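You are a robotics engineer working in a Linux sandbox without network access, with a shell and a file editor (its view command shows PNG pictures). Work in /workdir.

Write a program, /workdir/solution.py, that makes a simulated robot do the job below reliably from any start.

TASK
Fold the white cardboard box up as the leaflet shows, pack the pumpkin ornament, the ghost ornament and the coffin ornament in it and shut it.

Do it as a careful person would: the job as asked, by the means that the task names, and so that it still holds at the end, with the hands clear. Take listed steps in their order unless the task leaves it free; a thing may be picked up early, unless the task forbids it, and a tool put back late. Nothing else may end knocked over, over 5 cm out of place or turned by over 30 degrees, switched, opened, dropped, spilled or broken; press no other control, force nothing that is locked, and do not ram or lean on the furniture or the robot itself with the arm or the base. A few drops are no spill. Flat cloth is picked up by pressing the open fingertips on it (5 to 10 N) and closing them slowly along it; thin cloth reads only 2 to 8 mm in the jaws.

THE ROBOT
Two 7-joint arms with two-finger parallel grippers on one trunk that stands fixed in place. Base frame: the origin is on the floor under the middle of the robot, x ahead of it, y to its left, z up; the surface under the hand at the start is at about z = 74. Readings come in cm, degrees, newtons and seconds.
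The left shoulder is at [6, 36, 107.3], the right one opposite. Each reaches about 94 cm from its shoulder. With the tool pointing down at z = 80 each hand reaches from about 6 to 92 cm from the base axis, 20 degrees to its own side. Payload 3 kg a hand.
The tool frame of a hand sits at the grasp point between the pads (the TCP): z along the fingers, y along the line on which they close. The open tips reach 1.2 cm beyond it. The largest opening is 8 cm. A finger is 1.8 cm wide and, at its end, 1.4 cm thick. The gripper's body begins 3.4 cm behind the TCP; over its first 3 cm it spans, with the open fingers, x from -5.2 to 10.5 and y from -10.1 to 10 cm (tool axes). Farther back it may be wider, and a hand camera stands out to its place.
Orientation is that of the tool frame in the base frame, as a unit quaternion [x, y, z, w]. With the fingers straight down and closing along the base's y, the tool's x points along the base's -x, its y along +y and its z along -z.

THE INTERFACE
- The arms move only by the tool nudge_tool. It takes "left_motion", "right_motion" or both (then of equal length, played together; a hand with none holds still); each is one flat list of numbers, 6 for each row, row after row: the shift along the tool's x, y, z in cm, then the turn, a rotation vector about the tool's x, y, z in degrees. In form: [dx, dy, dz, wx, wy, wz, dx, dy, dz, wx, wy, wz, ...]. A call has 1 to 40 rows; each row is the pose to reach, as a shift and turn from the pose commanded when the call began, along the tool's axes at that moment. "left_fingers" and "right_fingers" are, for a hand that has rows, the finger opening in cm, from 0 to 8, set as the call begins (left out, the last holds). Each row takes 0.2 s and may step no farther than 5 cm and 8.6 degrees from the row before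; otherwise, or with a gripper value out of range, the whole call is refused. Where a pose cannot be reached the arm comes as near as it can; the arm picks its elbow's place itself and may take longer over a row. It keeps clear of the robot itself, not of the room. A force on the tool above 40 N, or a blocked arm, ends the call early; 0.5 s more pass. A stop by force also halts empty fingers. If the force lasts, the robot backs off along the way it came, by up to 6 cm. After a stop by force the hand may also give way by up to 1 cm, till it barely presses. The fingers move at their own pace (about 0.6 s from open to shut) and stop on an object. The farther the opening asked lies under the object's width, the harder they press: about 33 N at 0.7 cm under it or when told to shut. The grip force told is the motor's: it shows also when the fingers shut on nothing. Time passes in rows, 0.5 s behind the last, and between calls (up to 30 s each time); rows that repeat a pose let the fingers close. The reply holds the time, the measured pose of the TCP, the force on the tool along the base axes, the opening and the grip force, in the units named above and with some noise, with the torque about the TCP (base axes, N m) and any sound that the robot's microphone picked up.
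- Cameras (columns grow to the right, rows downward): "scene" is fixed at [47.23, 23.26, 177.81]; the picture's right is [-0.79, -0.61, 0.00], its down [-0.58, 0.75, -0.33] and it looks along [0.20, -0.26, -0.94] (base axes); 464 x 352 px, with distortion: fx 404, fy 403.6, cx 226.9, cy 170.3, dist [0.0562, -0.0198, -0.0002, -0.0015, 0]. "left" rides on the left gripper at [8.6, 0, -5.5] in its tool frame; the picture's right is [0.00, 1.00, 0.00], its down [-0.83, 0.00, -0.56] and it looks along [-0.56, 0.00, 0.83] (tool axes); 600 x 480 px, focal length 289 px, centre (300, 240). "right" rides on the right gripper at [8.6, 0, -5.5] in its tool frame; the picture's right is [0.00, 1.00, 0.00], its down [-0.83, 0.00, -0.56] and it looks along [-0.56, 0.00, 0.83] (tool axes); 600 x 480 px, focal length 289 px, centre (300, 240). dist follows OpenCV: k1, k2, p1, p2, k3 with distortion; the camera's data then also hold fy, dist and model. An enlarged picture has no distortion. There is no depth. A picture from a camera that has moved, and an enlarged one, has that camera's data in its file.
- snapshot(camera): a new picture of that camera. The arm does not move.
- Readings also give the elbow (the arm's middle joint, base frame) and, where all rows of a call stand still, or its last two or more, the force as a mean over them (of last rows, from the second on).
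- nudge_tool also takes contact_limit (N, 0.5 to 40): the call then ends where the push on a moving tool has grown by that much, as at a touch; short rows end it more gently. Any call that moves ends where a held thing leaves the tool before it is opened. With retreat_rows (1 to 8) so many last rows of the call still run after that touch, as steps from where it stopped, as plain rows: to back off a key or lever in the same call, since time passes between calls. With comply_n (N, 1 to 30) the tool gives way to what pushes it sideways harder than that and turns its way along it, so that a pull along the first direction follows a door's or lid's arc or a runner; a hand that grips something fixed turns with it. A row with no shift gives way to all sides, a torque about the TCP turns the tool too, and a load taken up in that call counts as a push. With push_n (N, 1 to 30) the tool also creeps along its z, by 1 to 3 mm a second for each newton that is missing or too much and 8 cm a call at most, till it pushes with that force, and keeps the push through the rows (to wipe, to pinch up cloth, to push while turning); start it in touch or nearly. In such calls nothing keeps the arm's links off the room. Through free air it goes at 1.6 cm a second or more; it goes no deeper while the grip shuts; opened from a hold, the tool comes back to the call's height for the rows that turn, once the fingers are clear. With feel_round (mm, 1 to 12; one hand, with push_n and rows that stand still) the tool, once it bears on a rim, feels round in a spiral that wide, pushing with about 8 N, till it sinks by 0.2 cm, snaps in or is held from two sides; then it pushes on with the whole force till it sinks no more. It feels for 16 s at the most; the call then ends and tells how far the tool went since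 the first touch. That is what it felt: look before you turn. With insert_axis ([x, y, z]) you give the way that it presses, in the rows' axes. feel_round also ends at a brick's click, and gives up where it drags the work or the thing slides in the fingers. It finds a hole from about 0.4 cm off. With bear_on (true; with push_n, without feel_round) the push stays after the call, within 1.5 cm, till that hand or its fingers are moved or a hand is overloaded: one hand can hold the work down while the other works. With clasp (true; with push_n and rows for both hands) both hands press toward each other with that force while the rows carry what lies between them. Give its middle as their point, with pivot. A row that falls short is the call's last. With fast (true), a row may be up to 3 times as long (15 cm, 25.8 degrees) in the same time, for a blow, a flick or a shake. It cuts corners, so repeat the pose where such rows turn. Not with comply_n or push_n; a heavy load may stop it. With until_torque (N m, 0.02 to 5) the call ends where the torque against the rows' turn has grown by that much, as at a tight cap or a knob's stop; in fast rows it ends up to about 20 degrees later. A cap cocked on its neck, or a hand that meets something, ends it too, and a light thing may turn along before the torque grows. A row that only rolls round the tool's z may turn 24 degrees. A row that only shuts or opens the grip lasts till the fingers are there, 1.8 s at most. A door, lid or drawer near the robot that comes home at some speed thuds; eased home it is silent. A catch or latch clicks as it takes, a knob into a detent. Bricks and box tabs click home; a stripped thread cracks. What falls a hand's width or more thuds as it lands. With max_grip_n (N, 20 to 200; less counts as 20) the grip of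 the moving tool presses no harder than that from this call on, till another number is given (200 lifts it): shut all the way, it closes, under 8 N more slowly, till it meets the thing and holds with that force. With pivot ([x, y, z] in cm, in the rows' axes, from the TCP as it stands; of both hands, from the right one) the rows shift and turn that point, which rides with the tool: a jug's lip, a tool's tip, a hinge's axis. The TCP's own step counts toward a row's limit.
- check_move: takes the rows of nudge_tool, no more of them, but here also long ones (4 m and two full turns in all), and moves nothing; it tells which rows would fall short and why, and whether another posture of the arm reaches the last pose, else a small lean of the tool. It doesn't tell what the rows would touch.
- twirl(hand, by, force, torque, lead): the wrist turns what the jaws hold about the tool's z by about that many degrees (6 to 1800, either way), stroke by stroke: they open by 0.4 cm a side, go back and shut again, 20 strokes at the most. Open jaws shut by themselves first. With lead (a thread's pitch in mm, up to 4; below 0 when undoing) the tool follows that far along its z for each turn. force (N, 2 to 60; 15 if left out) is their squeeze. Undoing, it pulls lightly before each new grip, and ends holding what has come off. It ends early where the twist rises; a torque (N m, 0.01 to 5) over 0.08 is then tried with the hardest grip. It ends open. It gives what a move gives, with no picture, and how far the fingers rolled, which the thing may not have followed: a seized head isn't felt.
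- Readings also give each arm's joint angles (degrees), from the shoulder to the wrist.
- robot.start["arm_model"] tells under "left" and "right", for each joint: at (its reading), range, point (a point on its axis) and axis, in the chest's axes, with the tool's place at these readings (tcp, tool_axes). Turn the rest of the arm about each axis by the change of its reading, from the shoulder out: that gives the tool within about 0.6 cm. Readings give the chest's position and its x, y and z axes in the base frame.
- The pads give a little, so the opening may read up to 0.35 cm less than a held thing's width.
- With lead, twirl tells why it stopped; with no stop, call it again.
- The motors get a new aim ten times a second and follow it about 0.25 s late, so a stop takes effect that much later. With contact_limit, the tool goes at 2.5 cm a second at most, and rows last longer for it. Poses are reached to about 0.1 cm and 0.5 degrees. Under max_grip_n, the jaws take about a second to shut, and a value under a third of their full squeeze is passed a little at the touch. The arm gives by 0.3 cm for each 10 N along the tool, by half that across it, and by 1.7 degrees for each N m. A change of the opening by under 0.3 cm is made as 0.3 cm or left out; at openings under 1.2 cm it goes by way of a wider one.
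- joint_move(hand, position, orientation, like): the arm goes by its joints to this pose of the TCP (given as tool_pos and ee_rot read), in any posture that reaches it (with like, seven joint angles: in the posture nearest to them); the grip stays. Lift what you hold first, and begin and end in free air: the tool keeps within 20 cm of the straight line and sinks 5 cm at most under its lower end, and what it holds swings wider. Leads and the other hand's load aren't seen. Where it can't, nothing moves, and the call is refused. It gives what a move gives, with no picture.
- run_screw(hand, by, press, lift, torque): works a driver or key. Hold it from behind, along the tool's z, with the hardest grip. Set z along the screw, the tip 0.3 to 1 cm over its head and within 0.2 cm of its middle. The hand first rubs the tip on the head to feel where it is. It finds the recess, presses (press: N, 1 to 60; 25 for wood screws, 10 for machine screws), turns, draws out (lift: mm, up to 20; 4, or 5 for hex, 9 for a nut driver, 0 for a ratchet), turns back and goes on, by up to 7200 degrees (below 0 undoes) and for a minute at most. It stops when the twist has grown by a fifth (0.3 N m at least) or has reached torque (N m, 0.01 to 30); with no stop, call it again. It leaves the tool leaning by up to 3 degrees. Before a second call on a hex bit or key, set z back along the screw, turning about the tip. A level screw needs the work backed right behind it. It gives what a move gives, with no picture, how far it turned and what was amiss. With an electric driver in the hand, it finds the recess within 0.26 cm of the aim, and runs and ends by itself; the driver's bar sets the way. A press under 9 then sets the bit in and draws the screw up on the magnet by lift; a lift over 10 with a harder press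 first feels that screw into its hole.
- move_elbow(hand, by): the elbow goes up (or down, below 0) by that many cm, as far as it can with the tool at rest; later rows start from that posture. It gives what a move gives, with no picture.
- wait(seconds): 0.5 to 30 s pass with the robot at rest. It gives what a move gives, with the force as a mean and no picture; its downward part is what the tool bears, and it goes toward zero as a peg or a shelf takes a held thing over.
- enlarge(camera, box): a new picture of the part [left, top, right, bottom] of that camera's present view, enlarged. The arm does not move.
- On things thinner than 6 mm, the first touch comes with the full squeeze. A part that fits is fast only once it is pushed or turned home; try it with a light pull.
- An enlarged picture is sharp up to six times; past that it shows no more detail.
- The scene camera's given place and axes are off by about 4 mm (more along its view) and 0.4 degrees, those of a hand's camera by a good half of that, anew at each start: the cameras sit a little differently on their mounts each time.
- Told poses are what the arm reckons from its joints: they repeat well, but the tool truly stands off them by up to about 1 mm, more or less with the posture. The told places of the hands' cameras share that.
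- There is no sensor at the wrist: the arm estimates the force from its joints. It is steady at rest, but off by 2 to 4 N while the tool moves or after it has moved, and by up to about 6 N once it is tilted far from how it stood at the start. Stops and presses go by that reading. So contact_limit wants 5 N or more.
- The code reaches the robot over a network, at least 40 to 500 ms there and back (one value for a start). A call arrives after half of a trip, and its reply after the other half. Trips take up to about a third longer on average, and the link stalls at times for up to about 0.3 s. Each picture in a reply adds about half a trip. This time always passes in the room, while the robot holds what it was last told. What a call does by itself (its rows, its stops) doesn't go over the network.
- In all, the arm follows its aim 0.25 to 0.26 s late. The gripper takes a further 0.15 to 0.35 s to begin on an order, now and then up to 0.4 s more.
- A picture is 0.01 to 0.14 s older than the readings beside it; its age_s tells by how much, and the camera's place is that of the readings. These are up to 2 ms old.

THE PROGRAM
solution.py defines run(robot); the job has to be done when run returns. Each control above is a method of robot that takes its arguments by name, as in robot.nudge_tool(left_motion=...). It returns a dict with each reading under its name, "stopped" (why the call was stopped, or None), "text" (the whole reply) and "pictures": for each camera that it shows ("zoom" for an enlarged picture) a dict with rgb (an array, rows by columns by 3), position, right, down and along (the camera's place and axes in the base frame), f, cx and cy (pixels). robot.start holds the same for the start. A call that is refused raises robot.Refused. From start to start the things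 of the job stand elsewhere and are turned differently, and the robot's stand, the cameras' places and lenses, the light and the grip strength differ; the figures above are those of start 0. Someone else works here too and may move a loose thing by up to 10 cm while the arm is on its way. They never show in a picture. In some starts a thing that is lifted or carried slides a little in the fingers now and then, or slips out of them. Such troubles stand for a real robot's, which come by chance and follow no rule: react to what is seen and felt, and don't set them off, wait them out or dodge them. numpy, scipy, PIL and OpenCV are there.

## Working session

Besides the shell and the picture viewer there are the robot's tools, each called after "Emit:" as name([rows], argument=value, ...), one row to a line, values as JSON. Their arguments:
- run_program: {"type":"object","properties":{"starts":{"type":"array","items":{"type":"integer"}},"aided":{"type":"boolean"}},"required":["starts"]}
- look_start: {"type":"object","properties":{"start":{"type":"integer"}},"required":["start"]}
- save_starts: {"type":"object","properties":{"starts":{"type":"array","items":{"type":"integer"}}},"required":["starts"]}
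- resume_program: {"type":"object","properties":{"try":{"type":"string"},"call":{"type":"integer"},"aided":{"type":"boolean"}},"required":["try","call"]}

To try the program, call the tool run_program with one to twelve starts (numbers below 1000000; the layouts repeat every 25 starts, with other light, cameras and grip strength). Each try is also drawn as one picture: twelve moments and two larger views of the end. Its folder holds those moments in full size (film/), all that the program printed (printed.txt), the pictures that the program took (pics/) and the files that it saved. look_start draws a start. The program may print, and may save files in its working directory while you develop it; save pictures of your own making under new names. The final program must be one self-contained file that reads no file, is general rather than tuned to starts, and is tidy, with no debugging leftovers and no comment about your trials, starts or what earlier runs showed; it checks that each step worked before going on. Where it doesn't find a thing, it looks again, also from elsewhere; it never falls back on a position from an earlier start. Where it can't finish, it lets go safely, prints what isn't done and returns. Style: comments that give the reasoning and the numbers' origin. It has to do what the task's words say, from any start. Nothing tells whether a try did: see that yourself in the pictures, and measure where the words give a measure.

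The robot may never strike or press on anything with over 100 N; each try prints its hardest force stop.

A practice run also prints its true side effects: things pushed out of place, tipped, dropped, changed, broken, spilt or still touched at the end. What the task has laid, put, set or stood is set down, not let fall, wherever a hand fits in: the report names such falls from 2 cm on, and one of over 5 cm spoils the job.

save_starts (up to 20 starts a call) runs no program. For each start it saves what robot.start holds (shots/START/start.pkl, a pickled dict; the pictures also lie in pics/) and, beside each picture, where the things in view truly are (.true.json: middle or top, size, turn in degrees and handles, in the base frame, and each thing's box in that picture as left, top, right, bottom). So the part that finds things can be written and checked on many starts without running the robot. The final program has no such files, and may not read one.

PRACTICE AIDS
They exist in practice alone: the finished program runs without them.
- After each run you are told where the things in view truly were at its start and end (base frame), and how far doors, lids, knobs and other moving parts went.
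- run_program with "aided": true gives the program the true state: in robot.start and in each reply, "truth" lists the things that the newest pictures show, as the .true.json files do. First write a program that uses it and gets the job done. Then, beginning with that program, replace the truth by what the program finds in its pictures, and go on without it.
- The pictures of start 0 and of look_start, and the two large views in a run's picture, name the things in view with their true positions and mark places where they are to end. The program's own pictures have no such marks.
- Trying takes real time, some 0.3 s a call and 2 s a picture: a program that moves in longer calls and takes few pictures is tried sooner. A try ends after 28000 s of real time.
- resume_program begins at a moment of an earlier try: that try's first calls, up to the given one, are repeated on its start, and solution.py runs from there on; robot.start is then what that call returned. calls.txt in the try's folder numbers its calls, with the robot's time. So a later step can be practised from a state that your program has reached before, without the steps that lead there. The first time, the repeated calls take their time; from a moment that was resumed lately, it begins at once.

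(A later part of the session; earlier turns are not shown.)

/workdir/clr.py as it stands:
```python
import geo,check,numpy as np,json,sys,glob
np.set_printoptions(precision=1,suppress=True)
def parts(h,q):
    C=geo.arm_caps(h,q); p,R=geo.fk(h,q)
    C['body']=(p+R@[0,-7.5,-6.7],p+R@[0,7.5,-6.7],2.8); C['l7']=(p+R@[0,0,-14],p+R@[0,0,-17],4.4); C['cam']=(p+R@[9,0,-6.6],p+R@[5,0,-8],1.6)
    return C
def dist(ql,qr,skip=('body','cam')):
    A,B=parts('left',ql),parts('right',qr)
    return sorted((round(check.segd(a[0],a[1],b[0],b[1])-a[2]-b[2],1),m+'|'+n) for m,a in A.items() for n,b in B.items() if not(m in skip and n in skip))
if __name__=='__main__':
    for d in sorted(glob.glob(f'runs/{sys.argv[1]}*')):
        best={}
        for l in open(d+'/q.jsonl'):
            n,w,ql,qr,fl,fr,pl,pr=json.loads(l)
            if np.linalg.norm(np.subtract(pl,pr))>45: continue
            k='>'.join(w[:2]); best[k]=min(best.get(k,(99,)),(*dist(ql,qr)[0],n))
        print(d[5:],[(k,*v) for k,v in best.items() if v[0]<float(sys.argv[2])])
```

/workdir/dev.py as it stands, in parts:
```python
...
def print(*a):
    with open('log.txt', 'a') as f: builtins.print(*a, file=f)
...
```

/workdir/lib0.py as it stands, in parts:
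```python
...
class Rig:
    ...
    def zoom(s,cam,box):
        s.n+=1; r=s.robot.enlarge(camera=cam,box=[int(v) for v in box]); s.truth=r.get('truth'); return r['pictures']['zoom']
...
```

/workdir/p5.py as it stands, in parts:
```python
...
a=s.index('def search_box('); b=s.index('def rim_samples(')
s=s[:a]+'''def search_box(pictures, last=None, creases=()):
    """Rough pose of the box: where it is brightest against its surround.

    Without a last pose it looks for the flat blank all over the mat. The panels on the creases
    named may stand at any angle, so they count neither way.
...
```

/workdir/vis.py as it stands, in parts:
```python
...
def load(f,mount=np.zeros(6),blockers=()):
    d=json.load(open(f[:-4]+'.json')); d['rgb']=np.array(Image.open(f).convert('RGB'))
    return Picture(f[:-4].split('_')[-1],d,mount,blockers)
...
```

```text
truly, at the end (base frame, cm): white cardboard box middle [59.1, 19.6, 74.1], turned 180.0 degrees; pumpkin ornament middle [62.1, 17.8, 75.2], turned -86.0 degrees; white cardboard box inside top [59.1, 19.4, 74.3], turned 180.0 degrees; ghost ornament middle [55.7, 17.2, 75.2], turned -90.0 degrees; white cardboard box wall top middle [59.1, 27.4, 79.1], turned to 86.4 degrees (shut 90.0, open 0.0); white cardboard box front wall middle [59.1, 27.8, 76.6], turned to 89.4 degrees (shut 90.0, open 0.0); white cardboard box inner wall middle [59.1, 27.0, 76.7], turned to 92.7 degrees (shut 90.0, open 0.0); white cardboard box right side middle [51.4, 19.6, 76.6], turned to 89.5 degrees (shut 90.0, open 0.0); white cardboard box right lid wing middle [51.8, 19.2, 76.9], turned to 89.3 degrees (shut 90.0, open 0.0); white cardboard box lid middle [59.1, 18.9, 78.8], turned to 94.2 degrees (shut 90.0, open 0.0); white cardboard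 box right back ear middle [54.1, 11.8, 76.6], turned to 89.6 degrees (shut 90.0, open 0.0); folded orange t-shirt middle [70.6, 54.5, 77.1], turned -89.0 degrees; white cardboard box left side middle [66.7, 19.5, 76.6], turned to 89.5 degrees (shut 90.0, open 0.0); white cardboard box back wall middle [59.0, 11.3, 76.6], turned to 87.6 degrees (shut 90.0, open 0.0); folded orange t-shirt middle [71.6, 54.9, 75.0], turned -91.0 degrees; ornament board middle [66.7, -19.9, 74.4], turned -101.0 degrees
truly, parts that move: white cardboard box lid flap turns from 90 (shut) to 0 (open) degrees: 0 at the start, 0 to 109.7 on the way, 85.6 at the end; white cardboard box right side turns from 90 (shut) to 0 (open) degrees: -0 at the start, -0 to 143.8 on the way, 89.5 at the end; white cardboard box right back ear turns from 90 (shut) to 0 (open) degrees: 0 at the start, -16.9 to 160.7 on the way, 89.6 at the end; white cardboard box right front ear turns from 90 (shut) to 0 (open) degrees: -0 at the start, -16.6 to 160.8 on the way, 89.6 at the end; white cardboard box right lid wing turns from 90 (shut) to 0 (open) degrees: 0 at the start, 0 to 162.2 on the way, 89.3 at the end; white cardboard box lid turns from 90 (shut) to 0 (open) degrees: 0 at the start, -0.6 to 94.2 on the way, 94.2 at the end; white cardboard box wall top turns from 90 (shut) to 0 (open) degrees: -0 at the start, -0 to 88.6 on the way, 86.4 at the end; white cardboard box front wall turns from 90 (shut) to 0 (open) degrees: -0 at the start, -0 to 90.6 on the way, 89.4 at the end

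start 230: the program ran to its end; ended at 1108 s after 559 calls; force stops 0; side effects: none; picture: runs/066_start230/film.png
truly, at the start (base frame, cm): white cardboard box middle [69.8, 8.2, 74.1], turned -169.0 degrees; pumpkin ornament middle [58.4, -28.7, 75.8], turned -103.0 degrees; white cardboard box inside top [69.8, 8.0, 74.3], turned -169.0 degrees; ghost ornament middle [66.7, -30.6, 75.8], turned -103.0 degrees; coffin ornament middle [75.3, -32.6, 75.8], turned -103.0 degrees; white cardboard box front wall middle [67.7, 18.6, 74.1], turned to -0.0 degrees (shut 90.0, open 0.0); white cardboard box right side middle [59.9, 6.2, 74.1], turned to -0.0 degrees (shut 90.0, open 0.0); white cardboard box right front ear middle [57.8, 16.7, 74.1], turned to -0.0 degrees (shut 90.0, open 0.0); white cardboard box wall top middle [67.2, 21.3, 74.1], turned to -0.0 degrees (shut 90.0, open 0.0); white cardboard box inner wall middle [66.6, 24.0, 74.1], turned to 0.0 degrees (shut 90.0, open 0.0); white cardboard box left side middle [79.7, 10.2, 74.1], turned to -0.0 degrees (shut 90.0, open 0.0); white cardboard box back wall middle [71.9, -2.2, 74.1], turned to -0.0 degrees (shut 90.0, open 0.0); white cardboard box left front ear middle [77.6, 20.7, 74.1], turned to -0.0 degrees (shut 90.0, open 0.0); white cardboard box right back ear middle [62.0, -4.2, 74.1], turned to 0.0 degrees (shut 90.0, open 0.0); white cardboard box left back ear middle [81.8, -0.2, 74.1], turned to 0.0 degrees (shut 90.0, open 0.0); ornament board middle [66.7, -30.6, 74.4], turned -103.0 degrees
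truly, at the end (base frame, cm): white cardboard box middle [63.6, 9.2, 74.1], turned -180.0 degrees; pumpkin ornament middle [66.6, 7.3, 75.2], turned -86.0 degrees; white cardboard box inside top [63.6, 9.1, 74.3], turned -180.0 degrees; ghost ornament middle [60.2, 6.8, 75.2], turned -90.0 degrees; ornament board middle [66.7, -30.6, 74.4], turned -103.0 degrees; folded orange t-shirt middle [70.6, 44.6, 77.1], turned -89.0 degrees; white cardboard box wall top middle [63.5, 17.1, 79.1], turned to 88.5 degrees (shut 90.0, open 0.0); folded orange t-shirt middle [71.6, 45.0, 75.0], turned -91.0 degrees; white cardboard box front wall middle [63.5, 17.4, 76.6], turned to 89.4 degrees (shut 90.0, open 0.0); white cardboard box inner wall middle [63.5, 16.7, 76.6], turned to 90.7 degrees (shut 90.0, open 0.0); white cardboard box right side middle [55.9, 9.2, 76.6], turned to 89.6 degrees (shut 90.0, open 0.0); white cardboard box right lid wing middle [56.4, 8.7, 76.9], turned to 89.7 degrees (shut 90.0, open 0.0)
truly, parts that move: white cardboard box front wall turns from 90 (shut) to 0 (open) degrees: -0 at the start, -0 to 90.6 on the way, 89.4 at the end; white cardboard box right side turns from 90 (shut) to 0 (open) degrees: -0 at the start, -0 to 142.9 on the way, 89.6 at the end; white cardboard box right front ear turns from 90 (shut) to 0 (open) degrees: -0 at the start, -13.9 to 158.1 on the way, 89.6 at the end; white cardboard box wall top turns from 90 (shut) to 0 (open) degrees: -0 at the start, -0 to 97.7 on the way, 88.5 at the end; white cardboard box inner wall turns from 90 (shut) to 0 (open) degrees: 0 at the start, 0 to 106.3 on the way, 90.7 at the end; white cardboard box left side turns from 90 (shut) to 0 (open) degrees: -0 at the start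, -0 to 141.9 on the way, 89.6 at the end; white cardboard box back wall turns from 90 (shut) to 0 (open) degrees: -0 at the start, -0.2 to 90.5 on the way, 87.6 at the end; white cardboard box left front ear turns from 90 (shut) to 0 (open) degrees: -0 at the start, -11.8 to 159.2 on the way, 89.6 at the end

start 231: the program ran to its end; ended at 1137 s after 557 calls; force stops 0; side effects: none; picture: runs/066_start231/film.png
truly, at the start (base frame, cm): white cardboard box middle [69.9, 18.0, 74.1], turned -175.0 degrees; pumpkin ornament middle [61.1, -19.3, 75.8], turned -95.0 degrees; white cardboard box inside top [69.9, 17.8, 74.3], turned -175.0 degrees; ghost ornament middle [69.6, -20.1, 75.8], turned -95.0 degrees; coffin ornament middle [78.4, -20.9, 75.8], turned -95.0 degrees; white cardboard box right front ear middle [58.8, 27.8, 74.1], turned to -0.0 degrees (shut 90.0, open 0.0); white cardboard box right side middle [59.8, 17.1, 74.1], turned to -0.0 degrees (shut 90.0, open 0.0); white cardboard box front wall middle [68.9, 28.5, 74.1], turned to -0.0 degrees (shut 90.0, open 0.0); white cardboard box right back ear middle [60.8, 6.5, 74.1], turned to 0.0 degrees (shut 90.0, open 0.0); white cardboard box wall top middle [68.7, 31.3, 74.1], turned to -0.0 degrees (shut 90.0, open 0.0); white cardboard box inner wall middle [68.4, 34.1, 74.1], turned to 0.0 degrees (shut 90.0, open 0.0); ornament board middle [69.6, -20.1, 74.4], turned -95.0 degrees; white cardboard box back wall middle [70.8, 7.4, 74.1], turned to -0.0 degrees (shut 90.0, open 0.0); white cardboard box right lid wing middle [62.7, -3.8, 74.1], turned to 0.0 degrees (shut 90.0, open 0.0); white cardboard box lid flap middle [72.6, -12.3, 74.1], turned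 to 0.0 degrees (shut 90.0, open 0.0); white cardboard box left front ear middle [79.0, 29.6, 74.1], turned to -0.0 degrees (shut 90.0, open 0.0)
truly, at the end (base frame, cm): white cardboard box middle [59.0, 18.1, 74.1], turned 180.0 degrees; pumpkin ornament middle [61.9, 16.1, 75.2], turned -89.0 degrees; white cardboard box inside top [59.0, 17.9, 74.3], turned 180.0 degrees; ghost ornament middle [55.6, 15.7, 75.2], turned -90.0 degrees; white cardboard box wall top middle [59.0, 25.9, 79.1], turned to 87.7 degrees (shut 90.0, open 0.0); white cardboard box front wall middle [59.0, 26.3, 76.6], turned to 89.4 degrees (shut 90.0, open 0.0); white cardboard box inner wall middle [59.0, 25.5, 76.7], turned to 91.5 degrees (shut 90.0, open 0.0); white cardboard box right side middle [51.3, 18.1, 76.6], turned to 89.5 degrees (shut 90.0, open 0.0); white cardboard box right lid wing middle [51.8, 17.7, 76.9], turned to 89.5 degrees (shut 90.0, open 0.0); white cardboard box lid middle [59.0, 17.4, 78.8], turned to 94.1 degrees (shut 90.0, open 0.0); folded orange t-shirt middle [70.6, 54.6, 77.1], turned -89.0 degrees; white cardboard box right back ear middle [54.0, 10.3, 76.6], turned to 89.6 degrees (shut 90.0, open 0.0); white cardboard box left side middle [66.7, 18.0, 76.6], turned to 89.5 degrees (shut 90.0, open 0.0); folded orange t-shirt middle [71.6, 55.0, 75.0], turned -91.0 degrees; white cardboard box back wall middle [59.0, 9.8, 76.6], turned to 87.6 degrees (shut 90.0, open 0.0)
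truly, parts that move: white cardboard box right front ear turns from 90 (shut) to 0 (open) degrees: -0 at the start, -12.7 to 159.3 on the way, 89.6 at the end; white cardboard box right side turns from 90 (shut) to 0 (open) degrees: -0 at the start, -0 to 142.3 on the way, 89.5 at the end; white cardboard box front wall turns from 90 (shut) to 0 (open) degrees: -0 at the start, -0 to 90.6 on the way, 89.4 at the end; white cardboard box right back ear turns from 90 (shut) to 0 (open) degrees: 0 at the start, -13 to 160.5 on the way, 89.6 at the end; white cardboard box wall top turns from 90 (shut) to 0 (open) degrees: -0 at the start, -0 to 97 on the way, 87.7 at the end; white cardboard box inner wall turns from 90 (shut) to 0 (open) degrees: 0 at the start, 0 to 106.3 on the way, 91.5 at the end; white cardboard box back wall turns from 90 (shut) to 0 (open) degrees: -0 at the start, -0.4 to 90.5 on the way, 87.6 at the end; white cardboard box right lid wing turns from 90 (shut) to 0 (open) degrees: 0 at the start, 0 to 160.9 on the way, 89.5 at the end

start 232: the program ran to its end; ended at 1098 s after 556 calls; force stops 0; side effects: none; picture: runs/066_start232/film.png
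truly, at the start (base frame, cm): white cardboard box middle [67.4, 16.0, 74.1], turned -173.0 degrees; pumpkin ornament middle [60.8, -21.3, 75.8], turned -88.0 degrees; white cardboard box inside top [67.4, 15.9, 74.3], turned -173.0 degrees; ghost ornament middle [69.4, -21.1, 75.8], turned -88.0 degrees; coffin ornament middle [78.2, -20.8, 75.8], turned -88.0 degrees; white cardboard box right front ear middle [56.1, 25.5, 74.1], turned to -0.0 degrees (shut 90.0, open 0.0); white cardboard box front wall middle [66.1, 26.6, 74.1], turned to -0.0 degrees (shut 90.0, open 0.0); white cardboard box wall top middle [65.8, 29.3, 74.1], turned to -0.0 degrees (shut 90.0, open 0.0); white cardboard box right side middle [57.3, 14.8, 74.1], turned to -0.0 degrees (shut 90.0, open 0.0); white cardboard box inner wall middle [65.4, 32.1, 74.1], turned to 0.0 degrees (shut 90.0, open 0.0); ornament board middle [69.4, -21.1, 74.4], turned -88.0 degrees; white cardboard box right lid wing middle [60.9, -6.0, 74.1], turned to 0.0 degrees (shut 90.0, open 0.0); white cardboard box lid flap middle [71.0, -14.1, 74.1], turned to 0.0 degrees (shut 90.0, open 0.0); white cardboard box left front ear middle [76.1, 27.9, 74.1], turned to -0.0 degrees (shut 90.0, open 0.0); white cardboard box right back ear middle [58.6, 4.3, 74.1], turned to 0.0 degrees (shut 90.0, open 0.0); white cardboard box left side middle [77.4, 17.2, 74.1], turned to -0.0 degrees (shut 90.0, open 0.0)
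truly, at the end (base frame, cm): white cardboard box middle [60.5, 16.2, 74.1], turned 180.0 degrees; pumpkin ornament middle [63.4, 14.1, 75.2], turned -88.0 degrees; white cardboard box inside top [60.5, 16.0, 74.3], turned 180.0 degrees; ghost ornament middle [57.2, 13.7, 75.2], turned -92.0 degrees; white cardboard box wall top middle [60.5, 24.0, 79.1], turned to 86.8 degrees (shut 90.0, open 0.0); white cardboard box front wall middle [60.5, 24.3, 76.6], turned to 89.4 degrees (shut 90.0, open 0.0); white cardboard box inner wall middle [60.5, 23.6, 76.7], turned to 92.3 degrees (shut 90.0, open 0.0); white cardboard box right side middle [52.8, 16.2, 76.6], turned to 89.6 degrees (shut 90.0, open 0.0); white cardboard box right lid wing middle [53.3, 15.7, 76.9], turned to 90.0 degrees (shut 90.0, open 0.0); white cardboard box lid middle [60.5, 15.5, 78.8], turned to 94.4 degrees (shut 90.0, open 0.0); folded orange t-shirt middle [70.6, 54.6, 77.1], turned -89.0 degrees; folded orange t-shirt middle [71.6, 55.0, 75.0], turned -91.0 degrees; white cardboard box right back ear middle [55.6, 8.3, 76.6], turned to 89.6 degrees (shut 90.0, open 0.0)
truly, parts that move: white cardboard box right front ear turns from 90 (shut) to 0 (open) degrees: -0 at the start, -14.2 to 158.4 on the way, 89.6 at the end; white cardboard box front wall turns from 90 (shut) to 0 (open) degrees: -0 at the start, -0 to 90.5 on the way, 89.4 at the end; white cardboard box wall top turns from 90 (shut) to 0 (open) degrees: -0 at the start, -0 to 89 on the way, 86.8 at the end; white cardboard box right side turns from 90 (shut) to 0 (open) degrees: -0 at the start, -0 to 143 on the way, 89.6 at the end; white cardboard box inner wall turns from 90 (shut) to 0 (open) degrees: 0 at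 the start, 0 to 110.2 on the way, 92.3 at the end; white cardboard box right lid wing turns from 90 (shut) to 0 (open) degrees: 0 at the start, 0 to 162.9 on the way, 90 at the end; white cardboard box lid flap turns from 90 (shut) to 0 (open) degrees: 0 at the start, 0 to 111.1 on the way, 85.3 at the end; white cardboard box left front ear turns from 90 (shut) to 0 (open) degrees: -0 at the start, -13.3 to 158.7 on the way, 89.6 at the end

start 233: the program ran to its end; ended at 1078 s after 556 calls; force stops 0; side effects: none; picture: runs/066_start233/film.png
truly, at the start (base frame, cm): white cardboard box middle [66.5, 21.2, 74.1], turned 166.0 degrees; pumpkin ornament middle [57.8, -22.3, 75.8], turned -79.0 degrees; white cardboard box inside top [66.5, 21.0, 74.3], turned 166.0 degrees; ghost ornament middle [66.2, -20.7, 75.8], turned -79.0 degrees; coffin ornament middle [74.9, -19.1, 75.8], turned -79.0 degrees; ornament board middle [66.2, -20.7, 74.4], turned -79.0 degrees; pumpkin lid middle [78.6, -36.5, 77.7], turned -90.0 degrees; white cardboard box right side middle [56.7, 23.6, 74.1], turned to -0.0 degrees (shut 90.0, open 0.0); white cardboard box front wall middle [69.0, 31.5, 74.1], turned to -0.0 degrees (shut 90.0, open 0.0); white cardboard box right front ear middle [59.2, 34.0, 74.1], turned to -0.0 degrees (shut 90.0, open 0.0); white cardboard box lid flap middle [59.4, -8.3, 74.1], turned to 0.0 degrees (shut 90.0, open 0.0); white cardboard box wall top middle [69.6, 34.2, 74.1], turned to -0.0 degrees (shut 90.0, open 0.0); white cardboard box inner wall middle [70.3, 36.9, 74.1], turned to 0.0 degrees (shut 90.0, open 0.0); plywood bat middle [85.8, -36.5, 77.6], turned -90.0 degrees; white cardboard box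 back wall middle [64.0, 10.9, 74.1], turned to -0.0 degrees (shut 90.0, open 0.0); white cardboard box right back ear middle [54.2, 13.3, 74.1], turned to 0.0 degrees (shut 90.0, open 0.0)
truly, at the end (base frame, cm): white cardboard box middle [59.0, 18.2, 74.1], turned 180.0 degrees; pumpkin ornament middle [62.1, 16.1, 75.2], turned -88.0 degrees; white cardboard box inside top [59.0, 18.0, 74.3], turned 180.0 degrees; ghost ornament middle [55.7, 15.7, 75.2], turned -92.0 degrees; white cardboard box wall top middle [59.0, 26.1, 79.1], turned to 86.5 degrees (shut 90.0, open 0.0); white cardboard box front wall middle [59.0, 26.4, 76.6], turned to 89.4 degrees (shut 90.0, open 0.0); white cardboard box inner wall middle [59.0, 25.7, 76.7], turned to 92.6 degrees (shut 90.0, open 0.0); white cardboard box right side middle [51.3, 18.2, 76.6], turned to 89.5 degrees (shut 90.0, open 0.0); white cardboard box right lid wing middle [51.8, 17.8, 76.9], turned to 89.2 degrees (shut 90.0, open 0.0); white cardboard box lid middle [59.0, 17.5, 78.8], turned to 94.0 degrees (shut 90.0, open 0.0); folded orange t-shirt middle [70.6, 54.5, 77.1], turned -89.0 degrees; white cardboard box right back ear middle [54.0, 10.4, 76.6], turned to 89.5 degrees (shut 90.0, open 0.0); ornament board middle [66.2, -20.7, 74.4], turned -79.0 degrees; white cardboard box left side middle [66.7, 18.2, 76.6], turned to 89.5 degrees (shut 90.0, open 0.0); folded orange t-shirt middle [71.6, 54.9, 75.0], turned -91.0 degrees; white cardboard box back wall middle [59.0, 9.9, 76.6], turned to 87.5 degrees (shut 90.0, open 0.0)
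truly, parts that move: white cardboard box right side turns from 90 (shut) to 0 (open) degrees: -0 at the start, -0 to 143.3 on the way, 89.5 at the end; white cardboard box front wall turns from 90 (shut) to 0 (open) degrees: -0 at the start, -0 to 90.6 on the way, 89.4 at the end; white cardboard box right front ear turns from 90 (shut) to 0 (open) degrees: -0 at the start, -14.7 to 159.6 on the way, 89.6 at the end; white cardboard box lid flap turns from 90 (shut) to 0 (open) degrees: 0 at the start, 0 to 110.9 on the way, 85.7 at the end; white cardboard box wall top turns from 90 (shut) to 0 (open) degrees: -0 at the start, -0 to 89.3 on the way, 86.5 at the end; white cardboard box inner wall turns from 90 (shut) to 0 (open) degrees: 0 at the start, 0 to 109.3 on the way, 92.6 at the end; white cardboard box back wall turns from 90 (shut) to 0 (open) degrees: -0 at the start, -0.2 to 90.5 on the way, 87.5 at the end; white cardboard box right back ear turns from 90 (shut) to 0 (open) degrees: 0 at the start, -15 to 160.5 on the way, 89.5 at the end

start 234: the program ran to its end; ended at 1172 s after 568 calls; force stops 0; side effects: none; picture: runs/066_start234/film.png
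truly, at the start (base frame, cm): white cardboard box middle [70.4, 23.5, 74.1], turned 171.0 degrees; pumpkin ornament middle [64.3, -22.5, 75.8], turned -87.0 degrees; white cardboard box inside top [70.4, 23.4, 74.3], turned 171.0 degrees; ghost ornament middle [72.9, -22.0, 75.8], turned -87.0 degrees; coffin ornament middle [81.7, -21.5, 75.8], turned -87.0 degrees; white cardboard box right side middle [60.4, 25.1, 74.1], turned to -0.0 degrees (shut 90.0, open 0.0); white cardboard box right back ear middle [58.8, 14.7, 74.1], turned to 0.0 degrees (shut 90.0, open 0.0); white cardboard box right front ear middle [62.1, 35.7, 74.1], turned to -0.0 degrees (shut 90.0, open 0.0); white cardboard box back wall middle [68.8, 13.0, 74.1], turned to -0.0 degrees (shut 90.0, open 0.0); white cardboard box right lid wing middle [58.2, 4.2, 74.1], turned to 0.0 degrees (shut 90.0, open 0.0); white cardboard box front wall middle [72.1, 34.0, 74.1], turned to -0.0 degrees (shut 90.0, open 0.0); ornament board middle [72.9, -22.0, 74.4], turned -87.0 degrees; white cardboard box lid middle [67.2, 3.0, 74.1], turned to 0.0 degrees (shut 90.0, open 0.0); white cardboard box wall top middle [72.5, 36.8, 74.1], turned to -0.0 degrees (shut 90.0, open 0.0); white cardboard box lid flap middle [65.7, -6.5, 74.1], turned to 0.0 degrees (shut 90.0, open 0.0); white cardboard box inner wall middle [73.0, 39.5, 74.1], turned to 0.0 degrees (shut 90.0, open 0.0)
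truly, at the end (base frame, cm): white cardboard box middle [61.4, 15.2, 74.1], turned -180.0 degrees; pumpkin ornament middle [64.6, 13.4, 75.2], turned -87.0 degrees; white cardboard box inside top [61.4, 15.0, 74.3], turned -180.0 degrees; ghost ornament middle [58.1, 12.8, 75.2], turned -90.0 degrees; white cardboard box wall top middle [61.4, 23.0, 79.1], turned to 85.5 degrees (shut 90.0, open 0.0); white cardboard box front wall middle [61.4, 23.3, 76.6], turned to 89.4 degrees (shut 90.0, open 0.0); white cardboard box inner wall middle [61.4, 22.6, 76.7], turned to 93.7 degrees (shut 90.0, open 0.0); white cardboard box right side middle [53.8, 15.1, 76.6], turned to 89.4 degrees (shut 90.0, open 0.0); white cardboard box right lid wing middle [54.2, 14.8, 76.9], turned to 89.8 degrees (shut 90.0, open 0.0); white cardboard box lid middle [61.4, 14.5, 78.8], turned to 93.2 degrees (shut 90.0, open 0.0); folded orange t-shirt middle [70.6, 54.5, 77.1], turned -89.0 degrees; folded orange t-shirt middle [71.6, 54.9, 75.0], turned -91.0 degrees
truly, parts that move: white cardboard box right side turns from 90 (shut) to 0 (open) degrees: -0 at the start, -0 to 143.2 on the way, 89.4 at the end; white cardboard box right back ear turns from 90 (shut) to 0 (open) degrees: 0 at the start, -14.9 to 156.1 on the way, 89.5 at the end; white cardboard box right front ear turns from 90 (shut) to 0 (open) degrees: -0 at the start, -14.6 to 157.6 on the way, 89.7 at the end; white cardboard box back wall turns from 90 (shut) to 0 (open) degrees: -0 at the start, -0.3 to 90.5 on the way, 88.6 at the end; white cardboard box right lid wing turns from 90 (shut) to 0 (open) degrees: 0 at the start, 0 to 161.4 on the way, 89.8 at the end; white cardboard box front wall turns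 from 90 (shut) to 0 (open) degrees: -0 at the start, -0 to 90.6 on the way, 89.4 at the end; white cardboard box lid turns from 90 (shut) to 0 (open) degrees: 0 at the start, -0.8 to 93.2 on the way, 93.2 at the end; white cardboard box wall top turns from 90 (shut) to 0 (open) degrees: -0 at the start, -0 to 88.6 on the way, 85.5 at the end

start 238: the program ran to its end; ended at 1052 s after 548 calls; force stops 0; side effects: none; picture: runs/066_start238/film.png
truly, at the start (base frame, cm): white cardboard box middle [71.7, 7.2, 74.1], turned 1.0 degrees; pumpkin ornament middle [60.6, -19.1, 75.8], turned -83.0 degrees; white cardboard box inside top [71.7, 7.4, 74.3], turned 1.0 degrees; ghost ornament middle [69.2, -18.1, 75.8], turned -83.0 degrees; coffin ornament middle [77.9, -17.0, 75.8], turned -83.0 degrees; white cardboard box left back ear middle [61.5, 17.7, 74.1], turned to 0.0 degrees (shut 90.0, open 0.0); white cardboard box left side middle [61.6, 7.1, 74.1], turned to -0.0 degrees (shut 90.0, open 0.0); white cardboard box back wall middle [71.6, 17.9, 74.1], turned to -0.0 degrees (shut 90.0, open 0.0); white cardboard box left lid wing middle [62.4, 28.2, 74.1], turned to 0.0 degrees (shut 90.0, open 0.0); white cardboard box left front ear middle [61.7, -3.6, 74.1], turned to -0.0 degrees (shut 90.0, open 0.0); white cardboard box lid middle [71.5, 28.0, 74.1], turned to 0.0 degrees (shut 90.0, open 0.0); white cardboard box front wall middle [71.8, -3.4, 74.1], turned to -0.0 degrees (shut 90.0, open 0.0); white cardboard box right back ear middle [81.7, 17.9, 74.1], turned to 0.0 degrees (shut 90.0, open 0.0); white cardboard box right side middle [81.8, 7.3, 74.1], turned to -0.0 degrees (shut 90.0, open 0.0); white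 cardboard box wall top middle [71.8, -6.2, 74.1], turned to -0.0 degrees (shut 90.0, open 0.0); white cardboard box right lid wing middle [80.6, 28.4, 74.1], turned to 0.0 degrees (shut 90.0, open 0.0)
truly, at the end (base frame, cm): white cardboard box inside top [63.7, 0.4, 74.3], turned 1.0 degrees; folded orange t-shirt middle [70.6, 54.6, 77.1], turned -89.0 degrees; folded orange t-shirt middle [71.6, 55.0, 75.0], turned -91.0 degrees
truly, parts that move: white cardboard box left back ear turns from 90 (shut) to 0 (open) degrees: 0 at the start, -16.6 to 159.2 on the way, 89.5 at the end; white cardboard box left side turns from 90 (shut) to 0 (open) degrees: -0 at the start, -0 to 143.7 on the way, 89.6 at the end; white cardboard box back wall turns from 90 (shut) to 0 (open) degrees: -0 at the start, -0.3 to 90.5 on the way, 87.6 at the end; white cardboard box left lid wing turns from 90 (shut) to 0 (open) degrees: 0 at the start, 0 to 161.9 on the way, 89.8 at the end; white cardboard box left front ear turns from 90 (shut) to 0 (open) degrees: -0 at the start, -16.2 to 160.4 on the way, 89.6 at the end; white cardboard box lid turns from 90 (shut) to 0 (open) degrees: 0 at the start, -0.9 to 94.7 on the way, 94.7 at the end; white cardboard box front wall turns from 90 (shut) to 0 (open) degrees: -0 at the start, -0.1 to 90.6 on the way, 89.4 at the end; white cardboard box right back ear turns from 90 (shut) to 0 (open) degrees: 0 at the start, -12.1 to 157.6 on the way, 89.5 at the end
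```

```bash
cd /workdir && python3 rep.py 066 2>&1 | cut -c1-200
```

```text
## 223 | DONE end [574] t1254 box(59,20,-180) FW=89 BW=88 lid=94 flap=86 fw=92 nw=90
   [279] STOP stopped in row 7 (left hand): the held thing left the tool
   [566] look r s0.87 (59.1,19.2,-180) e[ 0.01 -0.28 0.39] flap=36/86 BW=87/88 lid=93/94
## 224 | DONE end [559] t1268 box(63,12,-180) FW=89 BW=88 lid=95 flap=85 fw=93 nw=90
   [254] STOP stopped in row 4 (left hand): the held thing left the tool
   [551] look r s0.76 (63.5,12.0,180) e[ 0.11 0.03 -0.02] flap=34/85 BW=87/88 lid=93/95 10s
## 225 | DONE end [561] t1177 box(60,17,-180) FW=89 BW=88 lid=93 flap=87 fw=96 nw=90
   [266] STOP stopped in row 4 (left hand): the held thing left the tool
   [521] look r s0.70 (60.1,16.5,-180) e[ 0.1 -0.2 0.17] BW=20/21
   [553] look r s0.90 (60.2,16.5,-180) e[ 0.05 -0.23 0.35] flap=36/87 BW=88/88 lid=92/93
## 226 | DONE end [634] t1283 box(59,18,-180) FW=89 BW=88 lid=95 flap=85 fw=93 nw=90
   [208] look l s0.70 (60.4,19.8,-179) e[ 0.1 -0.09 0.31] FFE=91/90 NFE=92/91
   [271] STOP stopped in row 6 (left hand): the held thing left the tool
   [554] look r s0.79 (58.8,18.2,180) e[-0.01 -0.02 -0.23] flap=92/37 BW=53/48 lid=45/53 7s
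   Trying to shut the lid: the lid did not stay shut
   at shut BW=48 lid=53 flap=37 FBE=88 NBE=89 {'l': array([58.91, 35.68, 94.51]), 'r': array([58.82, 6.66, 94.52])}
   [592] look l s0.43 (58.9,18.2,180) e[ 0.12 -0.01 -0.39] flap=6/37 BW=15/48 lid=92/53 13s
   [626] look r s0.69 (58.9,17.9,180) e[-0.03 -0.05 -0.36] flap=36/85 BW=86/88 lid=94/95 9s
## 227 | DONE end [569] t1108 box(59,21,-180) FW=89 BW=88 lid=93 flap=87 fw=94 nw=90
   [561] look r s0.77 (58.9,20.5,-180) e[ 0.05 -0.12 0.18] flap=36/87 BW=88/88 lid=92/93 9s
## 228 | DONE end [570] t1145 box(59,20,-180) FW=89 BW=88 lid=94 flap=86 fw=95 nw=89
   [258] STOP stopped in row 3 (left hand): the held thing left the tool
   [277] STOP stopped in row 7 (left hand): the held thing left the tool
   [562] look r s0.84 (59.0,19.5,180) e[-0.12 -0.08 -0.41] flap=36/86 BW=87/88 lid=93/94
## 230 | DONE end [559] t1108 box(64,9,-180) FW=89 BW=88 lid=94 flap=85 fw=94 nw=90
   [234] lift_edge WT=6 IW=7
   [265] STOP stopped in row 6 (left hand): the held thing left the tool
   [551] look r s0.94 (63.6,9.1,-180) e[ 0.04 -0.05 0.45] flap=36/85 BW=87/88 lid=92/94
## 231 | DONE end [557] t1137 box(59,18,-180) FW=89 BW=88 lid=94 flap=86 fw=95 nw=90
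   [266] STOP stopped in row 1 (left hand): the held thing left the tool
   [340] lift_edge off[0.3 0.1] nw=12
   [519] look r s0.67 (58.9,18.2,180) e[-0.13 0.08 -0.29] BW=22/22
   [549] look r s0.91 (58.8,18.0,179) e[-0.22 -0.07 -0.51] flap=36/86 BW=87/88 lid=93/94
## 232 | DONE end [556] t1098 box(60,16,-180) FW=89 BW=88 lid=94 flap=85 fw=94 nw=90
   [548] look r s0.80 (60.5,16.2,-180) e[ 0.04 -0. 0.22] flap=36/85 BW=87/88 lid=93/94
## 233 | DONE end [556] t1078 box(59,18,-180) FW=89 BW=88 lid=94 flap=86 fw=94 nw=89
   [260] STOP stopped in row 5 (left hand): the held thing left the tool
   [548] look r s0.80 (58.9,18.3,179) e[-0.09 0.08 -0.61] flap=45/86 BW=86/88 lid=94/94
## 234 | DONE end [568] t1172 box(61,15,-180) FW=89 BW=89 lid=93 flap=87 fw=94 nw=90
   [126] lift_edge off[-1. -0.1] FS=15
   [130] bend_inward off[-1. -0.1] FS=83
   [283] look l s0.89 (60.4,19.6,-178) e[ 0.01 -0.05 -0.16] FW=90/90 WT=88/80 IW=91/99
   [560] look r s0.93 (61.5,15.0,-180) e[ 0.09 -0.19 0.37] flap=36/87 BW=88/89 lid=93/93
## 238 | DONE end [548] t1052 box(64,0,1) FW=89 BW=88 lid=95 flap=85 fw=93 nw=90
   [266] STOP stopped in row 3 (right hand): the held thing left the tool
   [510] look l s0.73 (63.7,-0.3,0) e[-0.06 -0.06 0.25] BW=20/0
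   [540] look l s0.79 (63.7,0.1,1) e[-0.08 -0.08 -0.5 ] flap=36/85 BW=86/88 lid=92/95 9s
```

```bash
cd /workdir; sed -n '/== .*shut/,$p' runs/066_start226/log.txt | cut -c1-150; echo; sed -n '/== .*shut/,$p' runs/066_start231/log.txt | cut -c1-150; for f in runs/066*/log.txt; do grep -E '\] (ghost|coffin|pumpkin) s' $f | awk '{printf "%s%s ", substr($2,1,1), $3}'; echo; done; python3 - <<'EOF'
import glob,json,collections
odd=collections.Counter()
for d in sorted(glob.glob('runs/066*')):
    seen=set()
    for l in open(d+'/q.jsonl'):
        c,w,ql,qr,*_=json.loads(l)
        for h,q in (('L',ql),('R',qr)):
            if abs(q[0])>100: seen.add((h,'>'.join(w)))
    for s in seen: odd[s]+=1
print(odd)
EOF
python3 clr.py 066 5.5
```

```text
== [500] shut[] t965
  [512] look r s0.88 (58.9,18.7,180) e[ 0.11  0.   -0.1 ]
  [524] look r s0.85 (58.9,18.7,180) e[ 0.06  0.06 -0.23] BW=23/23
  [524] raise_lid BW=23
  [537] press lag[0.2  0.1  1.01] F17 BW=84 lid=68
  [543] tuck_flap BW=86 lid=82 flap=56 fw=94
  [545] press_lid_home off[ 0.  -0.3] lid=90 flap=19
  [554] look r s0.79 (58.8,18.2,180) e[-0.01 -0.02 -0.23] flap=92/37 BW=53/48 lid=45/53 7s
Trying to shut the lid: the lid did not stay shut
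   at shut BW=48 lid=53 flap=37 FBE=88 NBE=89 {'l': array([58.91, 35.68, 94.51]), 'r': array([58.82,  6.66, 94.52])}
  [592] look l s0.43 (58.9,18.2,180) e[ 0.12 -0.01 -0.39] flap=6/37 BW=15/48 lid=92/53 13s
== [592] shut[] t1162
  [600] press lag[0.19 0.09 0.57] F17 nw=90
  [609] press lag[0.2  0.15 1.06] F18 BW=84 lid=68
  [615] tuck_flap off[ 0.1 -0.2] BW=86 lid=84 flap=92
  [617] press_lid_home off[ 0.1 -0.3] lid=95 flap=85
  [626] look r s0.69 (58.9,17.9,180) e[-0.03 -0.05 -0.36] flap=36/85 BW=86/88 lid=94/95 9s
The box is folded, packed and shut.
end [634] t1283 box(59,18,-180) FW=89 BW=88 lid=95 flap=85 fw=93 nw=90

== [495] shut[] t993
  [507] look r s0.84 (59.0,18.3,-180) e[-0.13  0.06  0.  ]
  [519] look r s0.67 (58.9,18.2,180) e[-0.13  0.08 -0.29] BW=22/22
  [519] raise_lid BW=22
  [532] press lag[0.18 0.02 0.86] F17 BW=86 lid=66 nw=90
  [538] tuck_flap lid=82 flap=92 NBE=89
  [540] press_lid_home lid=94 flap=86
  [549] look r s0.91 (58.8,18.0,179) e[-0.22 -0.07 -0.51] flap=36/86 BW=87/88 lid=93/94
The box is folded, packed and shut.
end [557] t1137 box(59,18,-180) FW=89 BW=88 lid=94 flap=86 fw=95 nw=90
ps0.81 ps0.80 ps0.80 gs0.87 gs0.90 gs0.75 cs0.75 cs0.79 cs0.78 
ps0.80 ps0.79 ps0.80 gs0.90 gs0.87 gs0.71 cs0.76 cs0.74 cs0.77 
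ps0.80 ps0.80 ps0.79 gs0.89 gs0.89 gs0.69 cs0.76 cs0.78 cs0.78 
ps0.80 ps0.81 ps0.80 gs0.88 gs0.89 gs0.63 cs0.75 cs0.82 cs0.79 
ps0.82 ps0.80 ps0.80 gs0.87 gs0.90 gs0.71 cs0.77 cs0.80 cs0.81 
ps0.79 ps0.80 ps0.78 gs0.88 gs0.88 gs0.65 cs0.78 cs0.76 cs0.78 
ps0.81 ps0.80 ps0.78 gs0.88 gs0.86 gs0.72 cs0.77 cs0.76 cs0.74 
ps0.77 ps0.80 ps0.78 gs0.89 gs0.88 gs0.69 cs0.76 cs0.79 cs0.77 
ps0.80 ps0.79 ps0.77 gs0.90 gs0.80 gs0.64 cs0.76 cs0.76 cs0.76 
ps0.77 ps0.80 ps0.80 gs0.89 gs0.88 gs0.70 cs0.77 cs0.79 cs0.76 
ps0.77 ps0.78 ps0.80 gs0.88 gs0.79 gs0.65 cs0.75 cs0.73 cs0.71 
ps0.79 ps0.79 ps0.82 gs0.89 gs0.89 gs0.74 cs0.76 cs0.80 cs0.76 
Counter({('R', ''): 5, ('L', 'find_box'): 2, ('R', 'find_box>survey'): 1})
066_start223 [('raise_sides>raise_side', np.float64(5.3), 'cam|wrist', 73), ('fold_ears>look', np.float64(4.6), 'wrist|body', 149), ('fold_ears>fold_ear', np.float64(4.1), 'cam|l7', 189), ('lock_front_wall>raise_front_wall', np.float64(4.9), 'cam|l7', 241), ('lock_front_wall>roll_front_wall', np.float64(5.1), 'body|l7', 253), ('fold_lid_panels>fold_wing', np.float64(4.8), 'wrist|cam', 357)]
066_start224 [('raise_sides>raise_side', np.float64(4.7), 'cam|wrist', 75), ('fold_ears>look', np.float64(4.5), 'wrist|body', 151), ('fold_ears>fold_ear', np.float64(3.8), 'cam|l7', 191), ('fold_ears', np.float64(5.4), 'wrist|cam', 168), ('lock_front_wall>raise_front_wall', np.float64(5.0), 'cam|l7', 243), ('lock_front_wall>roll_front_wall', np.float64(4.9), 'body|l7', 256), ('fold_lid_panels>fold_wing', np.float64(4.7), 'wrist|cam', 345)]
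066_start225 [('fold_ears>fold_ear', np.float64(4.2), 'cam|l7', 195), ('lock_front_wall>raise_front_wall', np.float64(5.1), 'cam|l7', 241), ('lock_front_wall>roll_front_wall', np.float64(5.1), 'body|l7', 253), ('fold_lid_panels>fold_wing', np.float64(4.8), 'wrist|cam', 344)]
066_start226 [('raise_sides>raise_side', np.float64(5.0), 'cam|wrist', 77), ('fold_ears>look', np.float64(4.8), 'wrist|body', 153), ('fold_ears>fold_ear', np.float64(4.0), 'cam|l7', 193), ('lock_front_wall>raise_front_wall', np.float64(5.2), 'cam|l7', 246), ('lock_front_wall>roll_front_wall', np.float64(5.2), 'body|l7', 258), ('fold_lid_panels>fold_wing', np.float64(4.5), 'wrist|cam', 348), ('fold_lid_panels>fold_flap', np.float64(5.4), 'wrist|body', 355)]
066_start227 [('raise_sides>raise_side', np.float64(5.3), 'cam|wrist', 74), ('fold_ears>fold_ear', np.float64(3.9), 'l7|cam', 164), ('lock_front_wall>raise_front_wall', np.float64(5.1), 'cam|l7', 244), ('lock_front_wall>roll_front_wall', np.float64(5.2), 'body|l7', 256), ('fold_lid_panels>fold_wing', np.float64(4.7), 'wrist|cam', 354), ('fold_lid_panels>fold_flap', np.float64(5.4), 'wrist|body', 361)]
066_start228 [('fold_ears>fold_ear', np.float64(3.9), 'l7|cam', 159), ('lock_front_wall>raise_front_wall', np.float64(5.0), 'cam|l7', 245), ('lock_front_wall>roll_front_wall', np.float64(5.1), 'body|l7', 257), ('fold_lid_panels>fold_wing', np.float64(4.3), 'wrist|cam', 356)]
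066_start230 [('raise_sides>raise_side', np.float64(4.6), 'cam|wrist', 75), ('fold_ears>fold_ear', np.float64(4.0), 'cam|l7', 188), ('lock_front_wall>raise_front_wall', np.float64(5.1), 'cam|l7', 240), ('lock_front_wall>roll_front_wall', np.float64(5.2), 'body|l7', 252), ('fold_lid_panels>fold_wing', np.float64(4.5), 'wrist|cam', 343)]
066_start231 [('raise_sides>raise_side', np.float64(4.3), 'cam|wrist', 76), ('fold_ears>look', np.float64(5.0), 'wrist|body', 150), ('fold_ears>fold_ear', np.float64(3.9), 'cam|l7', 190), ('lock_front_wall>raise_front_wall', np.float64(5.1), 'cam|l7', 242), ('lock_front_wall>roll_front_wall', np.float64(5.2), 'body|l7', 254), ('fold_lid_panels>fold_wing', np.float64(4.8), 'wrist|cam', 344), ('fold_lid_panels>fold_flap', np.float64(5.4), 'wrist|body', 351)]
066_start232 [('raise_sides>raise_side', np.float64(4.6), 'cam|wrist', 76), ('fold_ears>fold_ear', np.float64(3.9), 'cam|l7', 197), ('lock_front_wall>raise_front_wall', np.float64(4.9), 'cam|l7', 242), ('lock_front_wall>roll_front_wall', np.float64(5.1), 'body|l7', 254), ('fold_lid_panels>fold_wing', np.float64(4.6), 'wrist|cam', 343)]
066_start233 [('raise_sides>raise_side', np.float64(5.3), 'cam|wrist', 74), ('fold_ears>fold_ear', np.float64(3.9), 'cam|l7', 188), ('lock_front_wall>raise_front_wall', np.float64(5.0), 'cam|l7', 240), ('lock_front_wall>roll_front_wall', np.float64(4.9), 'body|l7', 252), ('fold_lid_panels>fold_wing', np.float64(4.3), 'wrist|cam', 340)]
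066_start234 [('raise_sides>raise_side', np.float64(4.9), 'cam|wrist', 75), ('fold_ears>fold_ear', np.float64(3.9), 'l7|cam', 166), ('lock_front_wall>raise_front_wall', np.float64(4.9), 'cam|l7', 244), ('lock_front_wall>roll_front_wall', np.float64(4.9), 'body|l7', 256), ('fold_lid_panels>fold_wing', np.float64(4.6), 'wrist|cam', 351)]
066_start238 [('raise_sides>raise_side', np.float64(4.4), 'cam|wrist', 76), ('fold_ears>fold_ear', np.float64(3.7), 'l7|cam', 190), ('lock_front_wall>raise_front_wall', np.float64(4.9), 'l7|cam', 242), ('lock_front_wall>roll_front_wall', np.float64(5.0), 'l7|body', 254), ('fold_lid_panels>fold_wing', np.float64(4.1), 'cam|wrist', 346)]
```

```bash
cd /workdir && python3 - <<'EOF'
import glob,json,geo,numpy as np
k=0
for d in sorted(glob.glob('runs/066*')):
    Q=[json.loads(l) for l in open(d+'/q.jsonl')]
    for i,(c,w,ql,qr,fl,fr,pl,pr) in enumerate(Q):
        for h,j in (('left',0),('right',1)):
            q=Q[i][2+j]
            if abs(q[0])>100 and abs(Q[i-1][2+j][0])<=100 and (k<2 or w):
                k+=1; print(d[-3:],h,w)
                for r in Q[i-2:i+3]: print('   ',r[0],np.round(r[6+j]).tolist(),np.round(r[2+j]).astype(int).tolist())
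EOF
```

```text
223 right []
    571 [56.0, -41.0, 100.0] [59, 15, -79, 125, 48, 74, 46]
    572 [56.0, -42.0, 100.0] [95, 12, -102, 132, 16, 51, -18]
    573 [38.0, -41.0, 100.0] [128, 47, -136, 162, 36, 62, -38]
226 right ['find_box', 'survey']
    561 [56.0, -41.0, 100.0] [60, 15, -80, 126, 48, 74, 46]
    562 [56.0, -41.0, 100.0] [94, 13, -101, 132, 16, 52, -18]
    563 [38.0, -41.0, 100.0] [127, 48, -135, 162, 36, 62, -38]
    565 [38.0, -41.0, 100.0] [26, -43, -38, 162, -30, 58, 14]
    568 [38.0, -41.0, 100.0] [26, -43, -38, 162, -30, 58, 14]
230 left ['find_box']
    29 [68.0, 13.0, 95.0] [-28, 44, 60, 98, -42, 63, -41]
    32 [56.0, 41.0, 100.0] [-99, 29, 96, 131, -35, 58, -67]
    33 [56.0, 41.0, 100.0] [-108, 11, 103, 132, -14, 51, 4]
    34 [38.0, 41.0, 100.0] [-142, 51, 132, 161, -40, 64, 22]
    36 [38.0, 41.0, 100.0] [-39, -41, 32, 163, 24, 56, -28]
233 left ['find_box']
    26 [67.0, 25.0, 91.0] [-23, 29, 35, 110, -22, 48, 79]
    29 [67.0, 25.0, 95.0] [-42, 36, 60, 108, -37, 58, -42]
    32 [56.0, 41.0, 100.0] [-101, 22, 98, 132, -27, 54, -62]
    33 [56.0, 41.0, 100.0] [-112, 9, 106, 133, -12, 50, 2]
    34 [38.0, 41.0, 100.0] [-142, 51, 132, 161, -40, 64, 22]
```

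```bash
cd /workdir && ls v | head -30; ls runs/00[0-4]*/pics | grep -i zoom | head; ls *.png 2>/dev/null | head
```

```text
a.png
b.png
cre.pkl
d1.txt
001_zoom.json
001_zoom.png
002_zoom.json
002_zoom.png
003_zoom.json
003_zoom.png
004_zoom.json
004_zoom.png
005_zoom.json
005_zoom.png
```

```bash
cd /workdir && python3 - <<'EOF'
import glob,cv2,numpy as np
fs=sorted(glob.glob('runs/00[0-4]*/pics/*zoom.png')); print([(f,cv2.imread(f).shape[:2]) for f in fs])
t=[cv2.resize(cv2.imread(f),(640,500)) for f in fs[:2]]
cv2.imwrite('v/a.png',np.hstack(t))
EOF
```

```text
[('runs/003_start0/pics/001_zoom.png', (354, 464)), ('runs/003_start0/pics/002_zoom.png', (354, 464)), ('runs/003_start0/pics/003_zoom.png', (354, 464)), ('runs/003_start0/pics/004_zoom.png', (354, 464)), ('runs/003_start0/pics/005_zoom.png', (480, 600)), ('runs/003_start0/pics/006_zoom.png', (480, 600)), ('runs/004_start0/pics/003_zoom.png', (480, 600)), ('runs/004_start0/pics/004_zoom.png', (480, 600)), ('runs/004_start0/pics/005_zoom.png', (480, 600)), ('runs/004_start0/pics/006_zoom.png', (480, 600)), ('runs/004_start0/pics/007_zoom.png', (480, 600)), ('runs/004_start0/pics/008_zoom.png', (480, 600)), ('runs/004_start0/pics/009_zoom.png', (480, 600)), ('runs/004_start0/pics/010_zoom.png', (480, 600)), ('runs/004_start0/pics/011_zoom.png', (480, 600))]
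```

View /workdir/v/a.png

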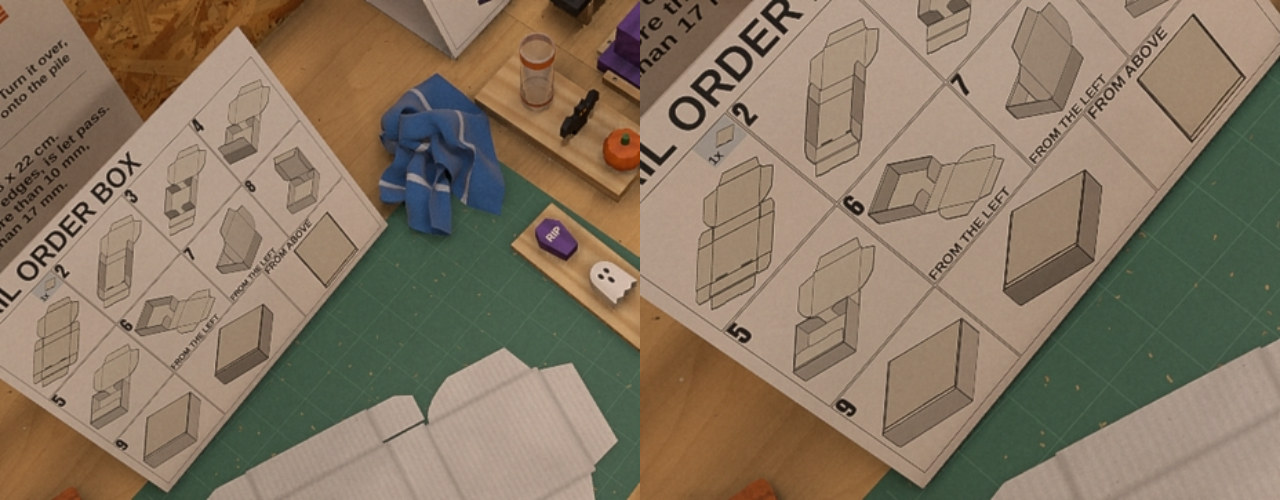

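```bash
cd /workdir && cat runs/05[5-9]*/log.txt runs/06*/log.txt runs/06*/printed.txt 2>/dev/null | grep "^Trying" | cut -c1-90 | sed 's/row [0-9]*/row N/' | sort | uniq -c | sort -rn | head -20; python3 - <<'EOF'
import glob,re,json,numpy as np
n=0
for f in sorted(glob.glob('runs/0[56]*/log.txt')):
    lay=int(re.search(r'start(\d+)',f)[1])%25
    T=json.load(open(glob.glob(f'shots/{lay}/pics/000_scene.true.json')[0])); T=T if isinstance(T,list) else T.get('things',T)
    T={t['name']:t['centre'] for t in T}
    first={}
    for l in open(f):
        m=re.search(r'\] (ghost|coffin|pumpkin) s\S+ \[.*?\] -?\d+ \[(.*?)\]',l)
        if m: first.setdefault(m[1],[]).append(np.array(m[2].split(','),float))
    for k,v in first.items():
        if k+' ornament' in T:
            n+=1
            d=[np.linalg.norm(p[:2]-T[k+' ornament'][:2]) for p in v[:2]]
            if max(d)>.5: print(f,k,np.round(d,1))
print(n)
EOF
```

```text
     14 Trying to lock the front wall: the box is not where it should be
      9 Trying to fold the flap and the wings: the box is not where it should be
      6 Trying to shut the lid: the box is not where it should be
      5 Trying to fold the flap and the wings: stopped in row N (right hand): the force on the too
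      4 Trying to fold the flap and the wings: stopped in row N (left hand): the force on the tool
      4 Trying to find the blank: the box is not where it should be
      3 Trying to shut the lid: the lid did not stay shut
      3 Trying to pack the coffin: the coffin is nowhere to be seen
      2 Trying to raise the sides: the near side did not stay bent
      2 Trying to raise the sides: the box is not where it should be
      2 Trying to raise the sides: stopped in row N (left hand): the force on the tool passed its 
      2 Trying to pack the pumpkin: stopped in row N (right hand): the held thing left the tool; t
      2 Trying to fold the flap and the wings: the far wing did not stay bent
      1 Trying to shut the lid: stopped in row N (right hand): the force on the tool passed its li
      1 Trying to shut the lid: stopped in row N (left hand): the force on the tool passed its lim
      1 Trying to raise the sides: it found no way there; nothing moved
      1 Trying to pack the coffin: stopped in row N (right hand): the held thing left the tool; th
      1 Trying to lock the front wall: the front wall sprang open
      1 Trying to lock the front wall: stopped in row N (left hand): the held thing left the tool;
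      1 Trying to fold the back ears: the near back ear did not stay bentTraceback (most recent call last):
  File "<stdin>", line 6, in <module>
KeyError: 'centre'
```

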